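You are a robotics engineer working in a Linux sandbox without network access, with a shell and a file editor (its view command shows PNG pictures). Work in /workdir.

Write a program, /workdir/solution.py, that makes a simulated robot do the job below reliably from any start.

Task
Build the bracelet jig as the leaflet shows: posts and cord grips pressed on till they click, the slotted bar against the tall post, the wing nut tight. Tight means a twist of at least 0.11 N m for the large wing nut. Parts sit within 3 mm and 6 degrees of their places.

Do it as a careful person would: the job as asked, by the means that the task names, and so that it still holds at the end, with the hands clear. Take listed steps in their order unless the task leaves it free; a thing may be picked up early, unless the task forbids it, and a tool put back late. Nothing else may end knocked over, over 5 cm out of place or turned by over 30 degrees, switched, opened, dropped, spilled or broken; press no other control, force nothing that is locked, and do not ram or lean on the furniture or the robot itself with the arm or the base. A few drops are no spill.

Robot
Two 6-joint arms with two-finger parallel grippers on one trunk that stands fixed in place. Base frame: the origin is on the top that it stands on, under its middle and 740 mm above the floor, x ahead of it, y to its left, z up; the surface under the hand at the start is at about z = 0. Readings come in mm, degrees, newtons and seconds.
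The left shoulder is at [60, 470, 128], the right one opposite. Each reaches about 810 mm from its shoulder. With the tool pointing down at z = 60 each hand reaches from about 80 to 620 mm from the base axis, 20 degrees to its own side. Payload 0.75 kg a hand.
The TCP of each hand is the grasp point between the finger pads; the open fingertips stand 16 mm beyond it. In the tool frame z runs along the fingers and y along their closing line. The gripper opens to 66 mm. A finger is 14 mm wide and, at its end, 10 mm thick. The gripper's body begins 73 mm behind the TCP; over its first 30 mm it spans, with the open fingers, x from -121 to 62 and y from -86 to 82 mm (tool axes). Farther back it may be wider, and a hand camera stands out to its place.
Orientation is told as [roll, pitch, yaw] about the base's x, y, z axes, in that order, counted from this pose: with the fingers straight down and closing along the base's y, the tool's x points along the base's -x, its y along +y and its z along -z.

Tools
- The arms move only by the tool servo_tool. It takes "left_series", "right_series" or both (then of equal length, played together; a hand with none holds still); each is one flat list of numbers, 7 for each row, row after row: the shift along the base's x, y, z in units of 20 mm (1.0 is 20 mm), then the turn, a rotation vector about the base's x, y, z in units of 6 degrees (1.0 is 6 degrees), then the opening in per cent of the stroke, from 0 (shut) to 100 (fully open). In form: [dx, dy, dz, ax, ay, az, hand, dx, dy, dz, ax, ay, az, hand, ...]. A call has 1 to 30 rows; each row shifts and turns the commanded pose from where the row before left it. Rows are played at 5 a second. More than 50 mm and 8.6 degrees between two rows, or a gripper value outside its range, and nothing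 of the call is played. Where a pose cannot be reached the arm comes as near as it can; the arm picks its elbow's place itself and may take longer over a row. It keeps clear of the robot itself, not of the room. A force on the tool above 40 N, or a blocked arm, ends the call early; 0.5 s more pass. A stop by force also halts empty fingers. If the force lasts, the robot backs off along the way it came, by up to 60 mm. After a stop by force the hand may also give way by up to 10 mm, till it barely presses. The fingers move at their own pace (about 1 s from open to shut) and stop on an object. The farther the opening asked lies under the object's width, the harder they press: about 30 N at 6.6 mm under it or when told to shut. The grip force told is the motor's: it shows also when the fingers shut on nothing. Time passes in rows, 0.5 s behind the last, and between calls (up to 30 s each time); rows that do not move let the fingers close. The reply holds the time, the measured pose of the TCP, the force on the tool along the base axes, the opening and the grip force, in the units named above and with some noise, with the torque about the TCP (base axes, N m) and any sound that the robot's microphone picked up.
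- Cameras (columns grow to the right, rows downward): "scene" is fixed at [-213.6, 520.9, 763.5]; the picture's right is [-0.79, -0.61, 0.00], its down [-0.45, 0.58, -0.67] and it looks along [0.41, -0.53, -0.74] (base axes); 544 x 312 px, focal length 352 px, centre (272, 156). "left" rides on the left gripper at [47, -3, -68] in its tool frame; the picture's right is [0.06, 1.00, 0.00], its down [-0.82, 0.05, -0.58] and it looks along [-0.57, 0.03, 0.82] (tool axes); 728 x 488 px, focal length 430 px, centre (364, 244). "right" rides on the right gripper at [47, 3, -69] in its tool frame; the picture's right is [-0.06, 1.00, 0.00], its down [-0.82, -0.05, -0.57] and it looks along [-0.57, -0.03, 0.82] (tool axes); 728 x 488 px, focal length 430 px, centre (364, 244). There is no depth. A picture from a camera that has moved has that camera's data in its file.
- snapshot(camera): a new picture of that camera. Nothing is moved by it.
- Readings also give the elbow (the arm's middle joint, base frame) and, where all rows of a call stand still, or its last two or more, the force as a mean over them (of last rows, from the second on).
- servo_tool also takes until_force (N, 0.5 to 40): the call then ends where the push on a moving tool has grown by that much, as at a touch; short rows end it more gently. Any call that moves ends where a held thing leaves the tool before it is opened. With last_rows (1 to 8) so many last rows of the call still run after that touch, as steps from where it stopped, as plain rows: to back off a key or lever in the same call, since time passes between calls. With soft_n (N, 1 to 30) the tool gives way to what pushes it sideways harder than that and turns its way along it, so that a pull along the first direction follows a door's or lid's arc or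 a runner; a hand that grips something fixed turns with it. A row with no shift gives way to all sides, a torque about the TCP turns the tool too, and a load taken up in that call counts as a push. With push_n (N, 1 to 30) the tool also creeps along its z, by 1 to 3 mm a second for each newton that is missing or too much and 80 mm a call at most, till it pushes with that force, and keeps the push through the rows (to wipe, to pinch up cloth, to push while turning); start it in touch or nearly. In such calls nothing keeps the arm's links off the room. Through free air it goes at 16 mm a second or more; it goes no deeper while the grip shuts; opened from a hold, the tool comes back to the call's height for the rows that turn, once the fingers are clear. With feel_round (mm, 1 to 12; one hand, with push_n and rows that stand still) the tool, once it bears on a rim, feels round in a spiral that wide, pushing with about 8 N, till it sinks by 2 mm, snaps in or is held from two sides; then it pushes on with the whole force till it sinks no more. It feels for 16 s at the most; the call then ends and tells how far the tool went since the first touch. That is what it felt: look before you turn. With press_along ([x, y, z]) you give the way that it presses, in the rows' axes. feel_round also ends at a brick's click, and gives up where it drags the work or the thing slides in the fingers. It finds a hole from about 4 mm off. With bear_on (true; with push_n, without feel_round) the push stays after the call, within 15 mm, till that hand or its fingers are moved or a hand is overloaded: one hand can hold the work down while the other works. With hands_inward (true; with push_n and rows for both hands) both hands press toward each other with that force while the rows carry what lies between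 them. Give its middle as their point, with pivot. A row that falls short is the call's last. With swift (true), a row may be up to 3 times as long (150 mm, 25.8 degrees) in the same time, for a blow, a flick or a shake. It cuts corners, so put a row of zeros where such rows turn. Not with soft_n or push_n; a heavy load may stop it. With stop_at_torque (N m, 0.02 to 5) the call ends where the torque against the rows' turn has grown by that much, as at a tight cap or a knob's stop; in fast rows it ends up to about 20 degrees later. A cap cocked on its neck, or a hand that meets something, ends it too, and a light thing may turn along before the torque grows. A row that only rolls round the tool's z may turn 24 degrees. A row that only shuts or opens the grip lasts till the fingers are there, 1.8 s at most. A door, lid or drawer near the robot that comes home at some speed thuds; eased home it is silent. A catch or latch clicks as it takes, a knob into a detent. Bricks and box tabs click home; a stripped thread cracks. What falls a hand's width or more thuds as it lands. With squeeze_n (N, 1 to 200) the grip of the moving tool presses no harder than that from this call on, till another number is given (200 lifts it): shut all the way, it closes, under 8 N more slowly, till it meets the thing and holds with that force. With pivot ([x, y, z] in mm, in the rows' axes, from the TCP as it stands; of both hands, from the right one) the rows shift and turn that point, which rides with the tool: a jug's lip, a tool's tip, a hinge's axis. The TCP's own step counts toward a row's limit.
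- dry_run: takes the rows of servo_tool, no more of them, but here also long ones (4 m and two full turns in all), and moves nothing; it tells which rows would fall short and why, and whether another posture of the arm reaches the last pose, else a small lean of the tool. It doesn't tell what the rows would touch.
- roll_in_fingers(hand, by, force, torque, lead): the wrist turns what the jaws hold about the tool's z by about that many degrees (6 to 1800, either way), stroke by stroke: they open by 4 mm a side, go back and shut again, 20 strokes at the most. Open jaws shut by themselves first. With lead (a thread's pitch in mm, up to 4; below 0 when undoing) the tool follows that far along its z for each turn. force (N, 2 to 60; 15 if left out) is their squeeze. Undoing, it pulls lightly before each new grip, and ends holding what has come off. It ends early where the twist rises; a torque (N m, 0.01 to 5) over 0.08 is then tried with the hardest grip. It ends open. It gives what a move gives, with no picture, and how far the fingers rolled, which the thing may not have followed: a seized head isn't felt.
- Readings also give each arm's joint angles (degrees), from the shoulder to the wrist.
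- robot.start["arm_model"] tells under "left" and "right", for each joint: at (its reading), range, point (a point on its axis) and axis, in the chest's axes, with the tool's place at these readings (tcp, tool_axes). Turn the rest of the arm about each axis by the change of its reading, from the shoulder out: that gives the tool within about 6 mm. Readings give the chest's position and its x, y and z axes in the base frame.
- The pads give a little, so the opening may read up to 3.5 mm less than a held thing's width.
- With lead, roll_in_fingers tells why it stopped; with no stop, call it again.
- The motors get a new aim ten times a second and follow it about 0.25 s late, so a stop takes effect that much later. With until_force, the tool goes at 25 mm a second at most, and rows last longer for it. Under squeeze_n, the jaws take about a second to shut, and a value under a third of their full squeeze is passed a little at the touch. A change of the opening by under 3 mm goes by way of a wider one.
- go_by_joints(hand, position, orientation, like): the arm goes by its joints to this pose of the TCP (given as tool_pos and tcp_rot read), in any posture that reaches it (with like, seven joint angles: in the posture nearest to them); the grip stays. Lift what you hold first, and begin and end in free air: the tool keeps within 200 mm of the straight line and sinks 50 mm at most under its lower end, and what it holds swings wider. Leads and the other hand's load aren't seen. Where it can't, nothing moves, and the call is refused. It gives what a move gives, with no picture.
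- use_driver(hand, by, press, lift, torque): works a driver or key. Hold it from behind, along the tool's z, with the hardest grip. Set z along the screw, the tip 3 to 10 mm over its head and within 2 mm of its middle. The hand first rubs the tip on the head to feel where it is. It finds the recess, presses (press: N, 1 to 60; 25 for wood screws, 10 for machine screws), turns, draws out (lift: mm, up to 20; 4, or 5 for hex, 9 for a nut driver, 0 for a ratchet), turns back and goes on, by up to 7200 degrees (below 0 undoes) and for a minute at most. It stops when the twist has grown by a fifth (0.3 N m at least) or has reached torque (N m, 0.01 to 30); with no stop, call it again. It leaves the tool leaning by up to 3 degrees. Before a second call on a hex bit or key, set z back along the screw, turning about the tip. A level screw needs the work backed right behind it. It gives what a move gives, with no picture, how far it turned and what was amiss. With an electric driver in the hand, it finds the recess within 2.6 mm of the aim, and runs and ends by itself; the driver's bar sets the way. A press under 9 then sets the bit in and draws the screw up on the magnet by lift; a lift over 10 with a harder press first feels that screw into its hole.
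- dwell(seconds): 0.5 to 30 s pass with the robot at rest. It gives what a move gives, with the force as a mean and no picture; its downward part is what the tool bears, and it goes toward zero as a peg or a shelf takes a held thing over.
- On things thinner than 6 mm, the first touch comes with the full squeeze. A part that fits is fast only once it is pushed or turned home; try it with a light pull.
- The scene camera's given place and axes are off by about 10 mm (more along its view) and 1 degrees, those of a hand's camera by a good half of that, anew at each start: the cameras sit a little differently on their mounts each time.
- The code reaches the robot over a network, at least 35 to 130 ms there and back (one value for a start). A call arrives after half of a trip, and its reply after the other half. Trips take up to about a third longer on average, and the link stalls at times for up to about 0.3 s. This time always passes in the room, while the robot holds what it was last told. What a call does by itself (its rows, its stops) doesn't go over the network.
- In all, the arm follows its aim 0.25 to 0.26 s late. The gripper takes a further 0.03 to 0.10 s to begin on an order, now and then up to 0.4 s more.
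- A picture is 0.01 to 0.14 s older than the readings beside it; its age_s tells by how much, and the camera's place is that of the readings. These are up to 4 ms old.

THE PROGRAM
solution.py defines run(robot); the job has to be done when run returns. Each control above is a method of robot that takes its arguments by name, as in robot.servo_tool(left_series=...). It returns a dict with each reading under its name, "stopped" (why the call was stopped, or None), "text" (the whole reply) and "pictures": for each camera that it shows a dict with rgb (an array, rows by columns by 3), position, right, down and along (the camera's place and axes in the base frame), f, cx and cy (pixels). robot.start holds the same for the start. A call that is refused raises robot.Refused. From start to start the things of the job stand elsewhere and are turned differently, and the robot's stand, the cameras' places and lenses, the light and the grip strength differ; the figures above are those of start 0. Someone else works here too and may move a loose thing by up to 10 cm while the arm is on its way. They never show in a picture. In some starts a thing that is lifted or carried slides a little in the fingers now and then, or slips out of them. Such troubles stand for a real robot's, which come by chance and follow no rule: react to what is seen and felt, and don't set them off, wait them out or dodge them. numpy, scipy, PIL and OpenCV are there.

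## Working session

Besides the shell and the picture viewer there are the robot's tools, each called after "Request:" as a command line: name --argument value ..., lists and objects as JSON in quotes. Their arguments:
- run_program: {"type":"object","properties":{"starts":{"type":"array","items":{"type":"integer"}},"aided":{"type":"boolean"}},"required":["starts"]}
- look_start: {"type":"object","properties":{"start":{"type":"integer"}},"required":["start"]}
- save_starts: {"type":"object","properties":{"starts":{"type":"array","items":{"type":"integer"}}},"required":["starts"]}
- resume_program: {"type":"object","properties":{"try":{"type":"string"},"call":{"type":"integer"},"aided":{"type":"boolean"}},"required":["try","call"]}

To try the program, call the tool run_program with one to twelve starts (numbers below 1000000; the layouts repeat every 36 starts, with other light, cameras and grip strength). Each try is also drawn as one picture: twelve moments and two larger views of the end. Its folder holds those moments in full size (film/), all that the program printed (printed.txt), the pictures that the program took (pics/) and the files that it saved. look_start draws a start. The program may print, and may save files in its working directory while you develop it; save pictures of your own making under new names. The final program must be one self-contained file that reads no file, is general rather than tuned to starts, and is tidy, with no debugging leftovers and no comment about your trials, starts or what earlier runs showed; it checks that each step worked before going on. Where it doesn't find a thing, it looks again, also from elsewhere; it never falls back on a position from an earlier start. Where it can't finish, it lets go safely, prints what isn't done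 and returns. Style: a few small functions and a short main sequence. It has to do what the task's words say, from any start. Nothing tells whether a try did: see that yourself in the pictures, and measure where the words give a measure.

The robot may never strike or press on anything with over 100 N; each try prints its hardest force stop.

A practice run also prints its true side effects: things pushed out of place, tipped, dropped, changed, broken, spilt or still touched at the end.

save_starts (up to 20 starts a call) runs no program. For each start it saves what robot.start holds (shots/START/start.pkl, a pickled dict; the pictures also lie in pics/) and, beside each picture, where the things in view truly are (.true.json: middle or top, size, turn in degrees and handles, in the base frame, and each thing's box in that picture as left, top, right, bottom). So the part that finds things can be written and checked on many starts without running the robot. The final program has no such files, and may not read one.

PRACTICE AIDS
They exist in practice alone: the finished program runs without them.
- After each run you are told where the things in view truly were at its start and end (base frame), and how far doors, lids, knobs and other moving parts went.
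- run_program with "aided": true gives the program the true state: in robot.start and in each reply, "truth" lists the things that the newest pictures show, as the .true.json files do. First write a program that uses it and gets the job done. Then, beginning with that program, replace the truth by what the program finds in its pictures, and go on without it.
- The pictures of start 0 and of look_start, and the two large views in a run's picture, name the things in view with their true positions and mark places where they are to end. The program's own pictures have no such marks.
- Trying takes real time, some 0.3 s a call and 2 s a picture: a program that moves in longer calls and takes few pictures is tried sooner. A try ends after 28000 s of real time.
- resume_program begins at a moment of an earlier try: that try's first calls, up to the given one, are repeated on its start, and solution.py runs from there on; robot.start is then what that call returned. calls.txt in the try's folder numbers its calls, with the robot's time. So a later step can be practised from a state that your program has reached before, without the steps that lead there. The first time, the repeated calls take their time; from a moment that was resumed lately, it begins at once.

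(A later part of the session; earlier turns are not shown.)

```bash
cd /workdir/dev; awk '/TEST SHIFT/{f=1} f' ../runs/086_start385/trace.txt | grep -v "^\[.*travel" | sed -n '62,215p' | cut -c1-165 | sed 's/servo //; s/d\[ *-\?0\. *-\?0\. *-\?0\. *\]//'
```

```text
   #325 r n27  {'stop_at_torque': 0.08} -> [136.1, -160.5, 61.7] [0.9, -0.6, -72.7] F[-2.1, -5.2, 11.1] Tz0.0 w11.1 
   #326 r n7 d[0.9 4.6 7.7]  -> [135.9, -161.3, 62.1] [0.9, -1.0, -73.2] F[-0.2, 0.3, 0.8] Tz0.02 w11.1 
   #327 r n5   -> [136.0, -161.1, 62.2] [0.9, -1.0, -73.2] F[-0.3, -1.4, -0.1] Tz-0.01 w16.9 
   #328 r n9 d[0.2 1.  5.4]  -> [135.5, -160.9, 63.2] [1.0, -0.8, -73.0] F[0.9, 1.8, -5.9] Tz0.06 w16.9 
   #329 r n5   -> [135.4, -160.6, 63.7] [1.0, -0.7, -73.0] F[1.1, 4.5, -3.6] Tz0.04 w48.1 
   #330 r n30   -> [134.9, -158.9, 66.3] [-1.0, 0.2, 127.5] F[-0.7, 3.5, -2.8] Tz0.0 w48.1 
[331] look base (array([0.77, 0.6 ]), array([ 0.94, -0.32,  0.67, -0.61,  0.53, -0.36]))
[331] SEATED wing nut 0.83 [-0.14 -0.    0.08 -0.12 -0.06 31.97]
   #332 r n5   -> [134.9, -158.9, 66.5] [-1.0, 0.3, 130.1] F[-0.1, 2.9, -0.1] Tz-0.03 w48.1 
   #333 r n5 d[ 0.5 -3.8 -3.8]  -> [135.4, -161.0, 64.0] [-1.0, 0.3, 129.9] F[1.1, 7.5, 0.2] Tz-0.02 w48.1 
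   #334 r n5   -> [135.4, -161.0, 63.8] [-1.1, 0.3, 129.7] F[0.9, 6.5, 0.9] Tz-0.06 w11.1 
[334] hub 11.1 [-0.46 -0.33  0.22  0.13  0.15 -0.01]
   #335 r n7 d[-2.4 -2.  -9.2]  -> [135.5, -161.0, 63.7] [-0.8, 0.3, 129.4] F[-0.8, -5.0, 12.8] Tz0.0 w11.1 
   #336 r n30  {'stop_at_torque': 0.08} -> [135.6, -160.8, 63.0] [-0.9, -0.4, 84.1] F[-0.8, -3.7, -0.2] Tz0.01 w11.1 stopped in row 7 (right hand): 
   #337 r n7   -> [135.5, -160.7, 63.0] [-0.9, -0.4, 84.2] F[-0.9, -3.3, -0.7] Tz0.02 w11.1 
   #338 r n5   -> [135.6, -160.1, 62.8] [-0.9, -0.5, 83.7] F[1.3, 3.1, 0.8] Tz-0.05 w17.1 
   #339 r n9 d[0.2 0.9 5.3]  -> [135.4, -160.7, 64.5] [-0.9, -0.6, 83.8] F[1.6, 5.5, -2.8] Tz0.02 w17.1 
   #340 r n5   -> [135.8, -160.7, 64.7] [-1.1, -0.6, 83.7] F[0.8, 4.3, -2.0] Tz-0.03 w48.0 
   #341 r n10   -> [135.2, -160.1, 65.1] [-1.2, 0.1, 127.2] F[0.6, 4.9, -2.5] Tz-0.05 w48.0 
[342] look base (array([0.76, 0.61]), array([-0.4 , -0.27,  0.58, -0.6 ,  0.51, -0.16]))
[342] SEATED wing nut 0.86 [  -0.35    0.02   -0.35   -0.07    0.89 -167.3 ]
   #343 r n7   -> [135.3, -159.7, 65.5] [-1.3, -0.4, 111.3] F[0.6, 2.5, -3.1] Tz-0.03 w48.0 
   #344 r n5 d[ 0.1 -2.4 -0.1]  -> [134.8, -161.4, 65.7] [-1.0, -0.1, 111.2] F[0.8, 4.2, -1.8] Tz0.05 w48.0 
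   #345 r n5 d[ 0.2 -0.  -7.4]  -> [135.3, -161.7, 62.4] [-0.6, 0.3, 110.4] F[-1.0, -0.6, 2.2] Tz0.05 w48.0 
   #346 r n5   -> [135.1, -161.6, 62.3] [-0.5, 0.2, 110.3] F[-0.2, -2.3, 2.4] Tz0.04 w11.7 
[346] hub 11.7 [ 0.15  0.26  1.58 -0.33  0.22 -0.  ]
   #347 r n7 d[-1.8 -4.  -8. ]  -> [135.1, -161.5, 62.2] [-0.5, 0.4, 110.3] F[-2.1, -7.6, 15.1] Tz-0.02 w11.7 
   #348 r n7 d[-0.6 -2.2 -4.1]  -> [135.3, -161.9, 58.9] [-0.2, 1.0, 110.4] F[-0.8, -2.4, 15.3] Tz-0.01 w12.1 
   #349 r n5   -> [135.3, -161.9, 58.8] [-0.3, 1.0, 107.1] F[0.5, 0.4, 17.1] Tz0.04 w12.1 
   #350 r n5   -> [135.2, -161.9, 58.8] [-0.3, 0.9, 103.7] F[0.6, 1.5, 18.0] Tz0.08 w12.1 
   #351 r n5   -> [135.2, -161.9, 58.8] [-0.4, 0.9, 100.3] F[0.2, 1.0, 18.5] Tz0.09 w12.1 
   #352 r n5   -> [135.1, -161.8, 58.7] [-0.4, 0.9, 97.0] F[0.0, 1.1, 18.1] Tz0.08 w12.1 
   #353 r n5   -> [135.0, -161.7, 58.7] [-0.4, 0.8, 93.4] F[0.1, 0.4, 18.5] Tz0.07 w12.1 
   #354 r n5   -> [135.0, -161.5, 58.7] [-0.5, 0.7, 90.1] F[0.9, 0.3, 18.0] Tz0.13 w12.1 
   #355 r n5   -> [134.9, -161.3, 58.7] [-0.5, 0.7, 86.2] F[-1.0, -2.9, 18.3] Tz0.08 w12.3 
   #356 r n5   -> [134.8, -161.2, 58.7] [-0.5, 0.6, 82.6] F[-0.3, 0.8, 18.2] Tz0.08 w11.9 
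   #357 r n5   -> [134.8, -161.2, 58.7] [-0.8, 0.6, 79.2] F[0.1, -0.9, 16.6] Tz0.03 w11.9 
   #358 r n5   -> [134.7, -161.2, 58.7] [-0.8, 0.5, 75.9] F[0.7, 2.5, 19.1] Tz0.13 w11.9 
   #359 r n5   -> [134.7, -161.3, 58.7] [-0.8, 0.5, 72.4] F[0.6, -0.3, 18.5] Tz0.16 w11.9 
   #360 r n5   -> [134.7, -161.3, 58.7] [-0.8, 0.4, 69.1] F[0.1, 2.1, 19.0] Tz0.14 w11.9 
   #361 r n5   -> [134.7, -161.3, 58.7] [-0.8, 0.4, 65.7] F[0.5, 2.4, 17.8] Tz0.14 w11.9 
   #362 r n5   -> [134.7, -161.3, 58.7] [-0.9, 0.3, 61.8] F[0.7, 0.7, 17.3] Tz0.14 w11.9 
   #363 r n5   -> [134.7, -161.3, 58.7] [-0.9, 0.3, 58.3] F[0.0, 0.8, 18.3] Tz0.13 w11.9 
   #364 r n5   -> [134.6, -161.4, 58.6] [-0.9, 0.2, 54.9] F[-0.4, 0.6, 17.8] Tz0.1 w11.9 
   #365 r n5   -> [134.6, -161.4, 58.6] [-0.9, 0.2, 51.6] F[0.5, -0.3, 18.0] Tz0.12 w11.9 
   #366 r n5   -> [134.6, -161.4, 58.6] [-0.9, 0.1, 48.1] F[0.7, 0.9, 18.0] Tz0.18 w11.9 
   #367 r n5   -> [134.5, -161.4, 58.6] [-0.9, 0.1, 44.5] F[0.4, 0.1, 18.2] Tz0.2 w11.9 
[367] twists [0.   0.   0.04 0.08 0.09 0.08 0.07 0.13 0.08 0.08 0.03 0.13 0.16 0.14 0.14 0.14 0.13 0.1  0.12 0.18 0.2 ] 0.17
   #368 r n7 d[1.  6.5 9.7]  -> [134.6, -161.4, 58.7] [-0.9, 0.1, 44.4] F[0.0, 0.9, 4.3] Tz0.05 w11.9 
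   #369 r n5   -> [135.3, -161.6, 58.9] [-0.8, 0.1, 44.3] F[1.4, 1.0, 0.5] Tz0.02 w17.7 
   #370 r n9 d[0.3 1.2 6.1]  -> [135.2, -161.2, 59.9] [-0.9, -0.1, 44.2] F[2.0, 6.3, -2.3] Tz0.03 w17.7 
   #371 r n5   -> [135.2, -160.6, 60.8] [-0.7, -0.4, 44.1] F[0.9, 8.1, -1.4] Tz0.03 w47.5 
   #372 r n15   -> [135.5, -160.4, 61.1] [-0.6, 0.6, 127.2] F[0.8, 4.4, -3.3] Tz-0.01 w47.5 
[373] look base (array([0.72, 0.62]), array([-0.26, -1.67, -0.85, -0.45, -1.53,  0.03]))
[373] SEATED wing nut 0.73 [  0.     0.06   0.2    0.02   0.54 -28.21]
   #374 r n12   -> [134.4, -161.2, 61.3] [-0.8, 0.1, 70.4] F[-0.1, -0.5, -2.6] Tz-0.01 w47.5 
   #375 r n5 d[-0.3  1.8  4. ]  -> [133.7, -161.5, 62.8] [-0.6, 0.4, 69.0] F[0.1, 0.3, -5.3] Tz0.02 w47.5 
   #376 r n5 d[-0.5  2.5  0.1]  -> [134.0, -159.5, 63.6] [-0.5, -0.1, 68.9] F[1.2, 2.7, -4.0] Tz-0.03 w47.5 
   #377 r n5   -> [134.4, -158.6, 64.1] [-0.5, -0.3, 68.9] F[-0.6, 0.1, 0.2] Tz0.06 w11.1 
[377] hub 11.1 [-1.89 -0.19 -0.03  0.02 -0.29  0.54]
   #378 r n7 d[ -0.5  -6.4 -13.6]  -> [134.4, -158.5, 63.6] [-0.5, -0.3, 68.9] F[-0.3, -2.8, 15.1] Tz-0.06 w11.0 
   #379 r n7 d[-0.5 -2.2 -4.6]  -> [134.1, -158.5, 62.0] [-0.6, 0.1, 68.9] F[-1.8, -6.7, 19.4] Tz-0.04 w11.8 
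   #380 r n5   -> [134.2, -158.5, 61.7] [-0.6, 0.1, 65.7] F[-0.2, -1.8, 19.3] Tz0.04 w11.9 
   #381 r n5   -> [134.5, -158.7, 59.4] [-0.7, 0.4, 62.1] F[-0.7, 0.7, 15.1] Tz0.02 w12.2 
   #382 r n5   -> [134.4, -158.8, 58.6] [-0.7, 0.4, 58.3] F[0.7, 3.9, 15.4] Tz-0.01 w12.2 
   #383 r n5   -> [134.4, -158.8, 58.6] [-0.8, 0.3, 54.7] F[2.2, 2.0, 14.8] Tz-0.03 w11.6 
   #384 r n5   -> [134.4, -158.9, 58.5] [-0.8, 0.3, 51.5] F[1.2, 2.7, 15.6] Tz-0.05 w11.5 
   #385 r n5   -> [134.3, -159.1, 58.6] [-0.9, 0.2, 48.3] F[0.8, 2.9, 15.2] Tz0.08 w11.5 
   #386 r n5   -> [134.2, -159.2, 58.6] [-0.9, 0.2, 44.8] F[1.5, 3.1, 14.7] Tz0.03 w11.5 
   #387 r n5   -> [134.2, -159.3, 58.6] [-1.0, 0.1, 41.5] F[0.3, 2.7, 14.7] Tz0.05 w11.5 
   #388 r n5   -> [134.1, -159.3, 58.6] [-1.0, 0.0, 38.0] F[1.6, 2.9, 15.1] Tz0.04 w11.5 
   #389 r n5   -> [134.2, -159.2, 58.8] [-1.0, 0.0, 34.6] F[0.3, 1.5, 15.7] Tz0.06 w11.5 
   #390 r n5   -> [134.2, -159.3, 58.8] [-1.0, -0.1, 31.2] F[0.6, 3.1, 15.4] Tz0.05 w11.5 
   #391 r n5   -> [134.2, -159.3, 58.8] [-1.0, -0.2, 27.4] F[-0.6, -0.1, 14.6] Tz0.1 w11.5 
   #392 r n5   -> [134.1, -159.3, 58.8] [-1.0, -0.2, 24.1] F[1.0, 3.3, 14.9] Tz0.11 w11.5 
   #393 r n5   -> [134.1, -159.3, 58.8] [-1.0, -0.3, 20.9] F[-0.4, -0.1, 14.4] Tz0.11 w11.5 
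   #394 r n5   -> [134.1, -159.3, 58.7] [-1.0, -0.3, 17.1] F[0.2, -0.5, 15.0] Tz0.09 w11.9 
   #395 r n5   -> [134.1, -159.3, 58.7] [-1.0, -0.4, 13.9] F[-0.9, 0.0, 14.7] Tz0.09 w11.9 
   #396 r n5   -> [134.0, -159.3, 58.7] [-1.0, -0.5, 10.4] F[-0.3, -0.2, 15.0] Tz0.14 w11.9 
   #397 r n5   -> [134.0, -159.3, 58.7] [-1.0, -0.5, 6.7] F[-0.4, -0.5, 14.0] Tz0.1 w11.9 
   #398 r n5   -> [134.0, -159.3, 58.7] [-1.0, -0.6, 3.3] F[0.0, -0.3, 14.7] Tz0.09 w11.9 
[398] twists [ 0.    0.    0.04  0.02 -0.01 -0.03 -0.05  0.08  0.03  0.05  0.04  0.06  0.05  0.1   0.11  0.11  0.09  0.09  0.14  0.1   0.09] 0.11
   #399 r n7 d[1.1 5.6 8.6]  -> [134.0, -160.4, 58.7] [-1.3, -0.6, 3.3] F[-1.1, -0.3, -0.1] Tz0.01 w11.9 
   #400 r n5   -> [134.1, -160.2, 58.9] [-1.3, -0.7, 3.3] F[0.0, -1.2, 0.0] Tz-0.05 w17.9 
   #401 r n9 d[0.2 1.1 5.8]  -> [134.1, -159.6, 59.7] [-1.1, -0.7, 3.2] F[0.7, 2.7, -6.0] Tz0.05 w17.9 
   #402 r n5   -> [134.1, -159.3, 60.8] [-0.9, -0.7, 3.2] F[1.4, 3.2, -4.9] Tz0.03 w47.6 
   #403 r n20   -> [133.6, -158.5, 61.7] [-0.1, 0.8, 127.8] F[0.4, 5.2, -3.3] Tz0.03 w47.6 
[404] look base (array([0.72, 0.6 ]), array([-0.9 ,  0.91, -0.94, -0.24, -1.36, -0.51]))
[404] SEATED wing nut 0.81 [ -0.36  -0.09  -0.45   0.14  -0.07 113.22]
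   #405 r n15   -> [133.7, -158.1, 62.2] [0.6, 0.3, -149.7] F[0.4, 5.5, -1.9] Tz0.04 w47.6 
   #406 r n5 d[ 0.4 -2.  -0. ]  -> [133.8, -158.3, 62.2] [0.6, 0.3, -149.7] F[0.2, 6.2, -3.7] Tz-0.03 w47.6 
   #407 r n5 d[ 0.1 -1.1 -0. ]  -> [134.1, -160.9, 62.4] [1.3, 0.0, -149.6] F[1.5, 2.4, -3.1] Tz-0.07 w47.6 
   #408 r n5 d[-0.7  1.   0.4]  -> [133.7, -159.0, 63.3] [-0.3, 1.0, -149.6] F[1.0, 9.2, -1.6] Tz0.04 w47.6 
   #409 r n5   -> [133.8, -159.3, 63.3] [-0.3, 1.0, -150.0] F[1.5, 5.7, 0.3] Tz-0.03 w11.3 
[409] hub 11.3 [ 0.18 -0.27  0.55  0.15 -0.15  0.42]
   #410 r n7 d[ -1.1  -3.5 -11.3]  -> [133.8, -159.2, 63.1] [-0.2, 0.9, -150.0] F[-0.9, -4.4, 12.3] Tz-0.02 w11.3 
   #411 r n30  {'stop_at_torque': 0.08} -> [133.7, -159.1, 60.8] [-0.3, 0.6, -176.8] F[-1.3, -3.2, 0.0] Tz0.03 w11.4 stopped in row 6 (right hand
   #412 r n7   -> [133.7, -159.1, 60.9] [-0.3, 0.6, -176.7] F[-1.3, -3.0, -0.6] Tz0.01 w11.4 
   #413 r n5   -> [133.8, -159.1, 60.8] [-0.3, 0.7, -176.7] F[0.7, 2.8, 0.0] Tz-0.08 w17.5 
   #414 r n9 d[0.2 1.1 5.8]  -> [133.8, -158.9, 63.5] [-0.7, 0.8, -176.6] F[0.7, 5.7, -3.8] Tz0.0 w17.5 
   #415 r n5   -> [134.0, -158.4, 64.5] [-1.0, 0.9, -176.7] F[2.3, 7.6, -1.6] Tz0.02 w48.5 
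   #416 r n11   -> [134.6, -159.0, 64.6] [-1.3, -0.1, 127.1] F[-0.1, -0.2, -3.4] Tz-0.05 w48.5 
[417] look base (array([0.83, 0.6 ]), array([-0.48,  1.23,  0.8 ,  0.  ,  0.56, -1.2 ]))
[417] SEATED wing nut 0.82 [ -0.18   0.01  -0.21  -0.    -0.27 113.41]
   #418 r n15   -> [133.4, -158.2, 65.2] [-0.6, 1.1, -150.4] F[-0.3, 2.5, -2.4] Tz0.03 w48.5 
   #419 r n5 d[ 1.3 -2.1 -0.1]  -> [133.9, -158.6, 65.1] [-0.5, 1.1, -150.3] F[1.1, 8.0, -0.2] Tz-0.04 w48.5 
   #420 r n5 d[ 0.5 -1.  -0. ]  -> [134.0, -161.4, 65.1] [0.1, 0.8, -150.6] F[-0.1, -0.1, -2.7] Tz-0.02 w48.5 
   #421 r n5 d[0.7 3.  0.2]  -> [135.5, -159.7, 65.3] [-0.3, 1.2, -150.5] F[0.4, 3.6, -1.5] Tz0.06 w48.5 
   #422 r n5 d[-2.  -0.3 -0. ]  -> [134.8, -158.9, 65.5] [-0.5, 1.0, -150.5] F[0.0, 2.4, -0.5] Tz0.02 w48.5 
   #423 r n5   -> [135.7, -158.0, 68.8] [-0.9, 1.6, -150.4] F[-0.4, -0.6, 4.4] Tz-0.04 w1.6 
[423] hub 1.6 [ 1.96 -0.61 -4.86  0.32  0.39 -0.19]
   #424 r n7 d[1.9 0.3 1.3]  -> [135.7, -158.0, 68.8] [-0.9, 1.6, -150.4] F[-1.0, -3.1, -0.4] Tz0.04 w1.6 
   #425 r n5   -> [135.6, -157.9, 68.8] [-0.9, 1.6, -150.3] F[-1.3, -1.9, -0.2] Tz0.03 w7.6 
   #426 r n9 d[0.2 0.9 5.7]  -> [136.0, -157.5, 69.8] [-1.1, 1.8, -150.2] F[1.6, 5.2, -2.8] Tz0.04 w7.6 
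   #427 r n5   -> [135.9, -157.3, 71.3] [-1.3, 2.0, -150.4] F[1.4, 7.1, -1.6] Tz0.03 w47.8 
   #428 r n15   -> [136.1, -157.1, 71.6] [-2.3, -1.1, 127.4] F[-0.2, 3.5, -2.0] Tz-0.01 w47.8 
[429] look base (array([0.85, 0.61]), array([-0.54, -0.02,  0.7 , -0.18,  0.39,  0.08]))
[429] SEATED wing nut 0.81 [ -0.16  -0.02  -0.08   0.13  -0.03 113.49]
   #430 r n15   -> [136.0, -157.8, 71.8] [-1.3, 2.0, -150.9] F[0.2, 2.0, -3.0] Tz0.02 w47.8 
   #431 r n5 d[ -2.5  -3.4 -14.6]  -> [135.3, -159.3, 63.0] [-0.7, 1.3, -150.4] F[0.0, 1.2, 4.0] Tz0.02 w47.8 
   #432 r n5   -> [134.1, -159.5, 61.6] [-0.5, 1.0, -150.0] F[0.6, 0.7, 4.3] Tz-0.03 w11.9 
[432] hub 11.9 [-0.52 -0.11  2.37 -0.16 -0.19 -0.42]
   #433 r n7 d[-0.5 -3.4 -8.1]  -> [134.0, -159.4, 59.3] [-0.3, 0.8, -150.0] F[-0.9, -2.5, 13.2] Tz0.0 w12.3 
   #434 r n7 d[1.  4.5 7.3]  -> [134.0, -159.3, 59.3] [-0.3, 0.8, -150.0] F[-0.3, 1.2, 2.4] Tz0.0 w12.3 
   #435 r n5   -> [134.2, -158.6, 59.1] [-0.6, 1.0, -150.0] F[0.9, 5.1, 1.2] Tz0.0 w18.1 
   #436 r n9 d[0.3 1.1 6. ]  -> [134.2, -159.0, 60.9] [-0.6, 1.1, -149.9] F[0.8, 5.0, -2.0] Tz0.02 w18.1 
   #437 r n5   -> [134.3, -158.7, 61.4] [-0.8, 1.2, -149.9] F[1.7, 5.8, -2.4] Tz0.01 w48.5 
   #438 r n15   -> [134.6, -158.7, 61.7] [-1.4, -0.6, 126.8] F[0.1, 1.4, -3.1] Tz0.02 w48.5 
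[439] look base (array([0.83, 0.63]), array([ 0.06,  0.11,  0.57, -0.03,  0.44, -0.  ]))
[439] SEATED wing nut 0.83 [ -0.23  -0.07  -0.32   0.12  -0.16 113.2 ]
   #440 r n15   -> [134.8, -158.4, 62.4] [-0.9, 1.5, -150.7] F[0.9, 5.0, -1.2] Tz-0.02 w48.5 
   #441 r n5 d[-0.3 -1.8 -0.1]  -> [134.4, -159.0, 62.3] [-0.7, 1.3, -150.7] F[0.6, 4.4, -2.1] Tz0.03 w48.5 
   #442 r n5 d[0.6 1.  2.9]  -> [134.0, -161.2, 62.7] [-0.3, 0.9, -150.6] F[-0.2, 2.1, -4.6] Tz0.01 w48.5 
   #443 r n5 d[0.9 2.8 0.2]  -> [134.2, -158.6, 63.0] [-0.9, 1.2, -150.5] F[0.0, 3.7, -3.3] Tz0.04 w48.5 
   #444 r n5 d[ 0.2 -2.1 -0.1]  -> [134.2, -160.3, 63.4] [-0.6, 0.9, -150.7] F[-0.1, 0.8, -5.2] Tz-0.01 w48.5 
   #445 r n5   -> [135.1, -160.0, 63.8] [-0.8, 1.0, -150.6] F[1.5, 6.1, 0.2] Tz0.02 w11.0 
[445] hub 11.0 [ 0.16  0.62  0.16  0.14 -0.19 -0.08]
   #446 r n7 d[ -1.7  -6.1 -13.7]  -> [135.4, -160.1, 63.6] [-0.7, 1.0, -150.5] F[-1.5, -6.5, 15.6] Tz0.03 w11.0 
   #447 r n7 d[-0.3 -2.5 -4.3]  -> [135.3, -159.9, 62.2] [-0.5, 0.8, -150.6] F[-0.9, -5.4, 20.9] Tz-0.05 w11.7 
   #448 r n5   -> [134.7, -160.2, 59.2] [-0.3, 0.3, -154.0] F[0.0, 0.2, 14.0] Tz0.02 w12.3 
   #449 r n5   -> [134.5, -160.3, 58.6] [-0.3, 0.2, -157.1] F[-0.1, 2.9, 13.9] Tz0.1 w12.3 
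   #450 r n5   -> [134.6, -160.3, 58.6] [-0.3, 0.2, -160.5] F[-0.3, -0.6, 15.7] Tz0.08 w12.2 
   #451 r n5   -> [134.8, -160.3, 58.6] [-0.3, 0.2, -164.0] F[-0.9, -0.5, 15.1] Tz0.06 w12.2 
   #452 r n5   -> [134.8, -160.3, 58.6] [-0.3, 0.2, -167.6] F[0.7, 2.8, 15.2] Tz0.08 w11.7 
   #453 r n5   -> [134.8, -160.3, 58.6] [-0.4, 0.2, -170.9] F[-0.5, 3.4, 15.9] Tz0.09 w11.7 
   #454 r n5   -> [134.9, -160.3, 58.6] [-0.4, 0.2, -174.1] F[-0.5, 2.7, 15.8] Tz0.13 w11.7 
   #455 r n5   -> [134.9, -160.4, 58.6] [-0.4, 0.1, -177.5] F[1.7, 2.4, 15.3] Tz0.14 w11.7 
   #456 r n5   -> [134.9, -160.4, 58.6] [-0.4, 0.1, 178.9] F[-1.1, -0.9, 15.0] Tz0.13 w11.7 
   #457 r n5   -> [134.8, -160.4, 58.6] [-0.4, 0.1, 175.1] F[0.8, 0.9, 15.1] Tz0.15 w11.7 
   #458 r n5   -> [134.8, -160.4, 58.6] [-0.4, 0.1, 172.0] F[-0.8, -2.3, 12.6] Tz0.12 w11.7 
   #459 r n5   -> [134.7, -160.4, 58.6] [-0.3, 0.2, 168.3] F[0.0, -2.5, 13.0] Tz0.14 w11.7 
   #460 r n5   -> [134.5, -160.4, 58.6] [-0.3, 0.3, 165.1] F[-0.1, -0.9, 11.5] Tz0.15 w11.7 
   #461 r n5   -> [134.3, -160.4, 58.5] [-0.3, 0.3, 161.6] F[-0.6, -2.3, 14.6] Tz0.17 w12.1 
   #462 r n5   -> [134.3, -160.4, 58.5] [-0.3, 0.3, 158.3] F[-0.1, -1.4, 14.6] Tz0.16 w12.1 
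```

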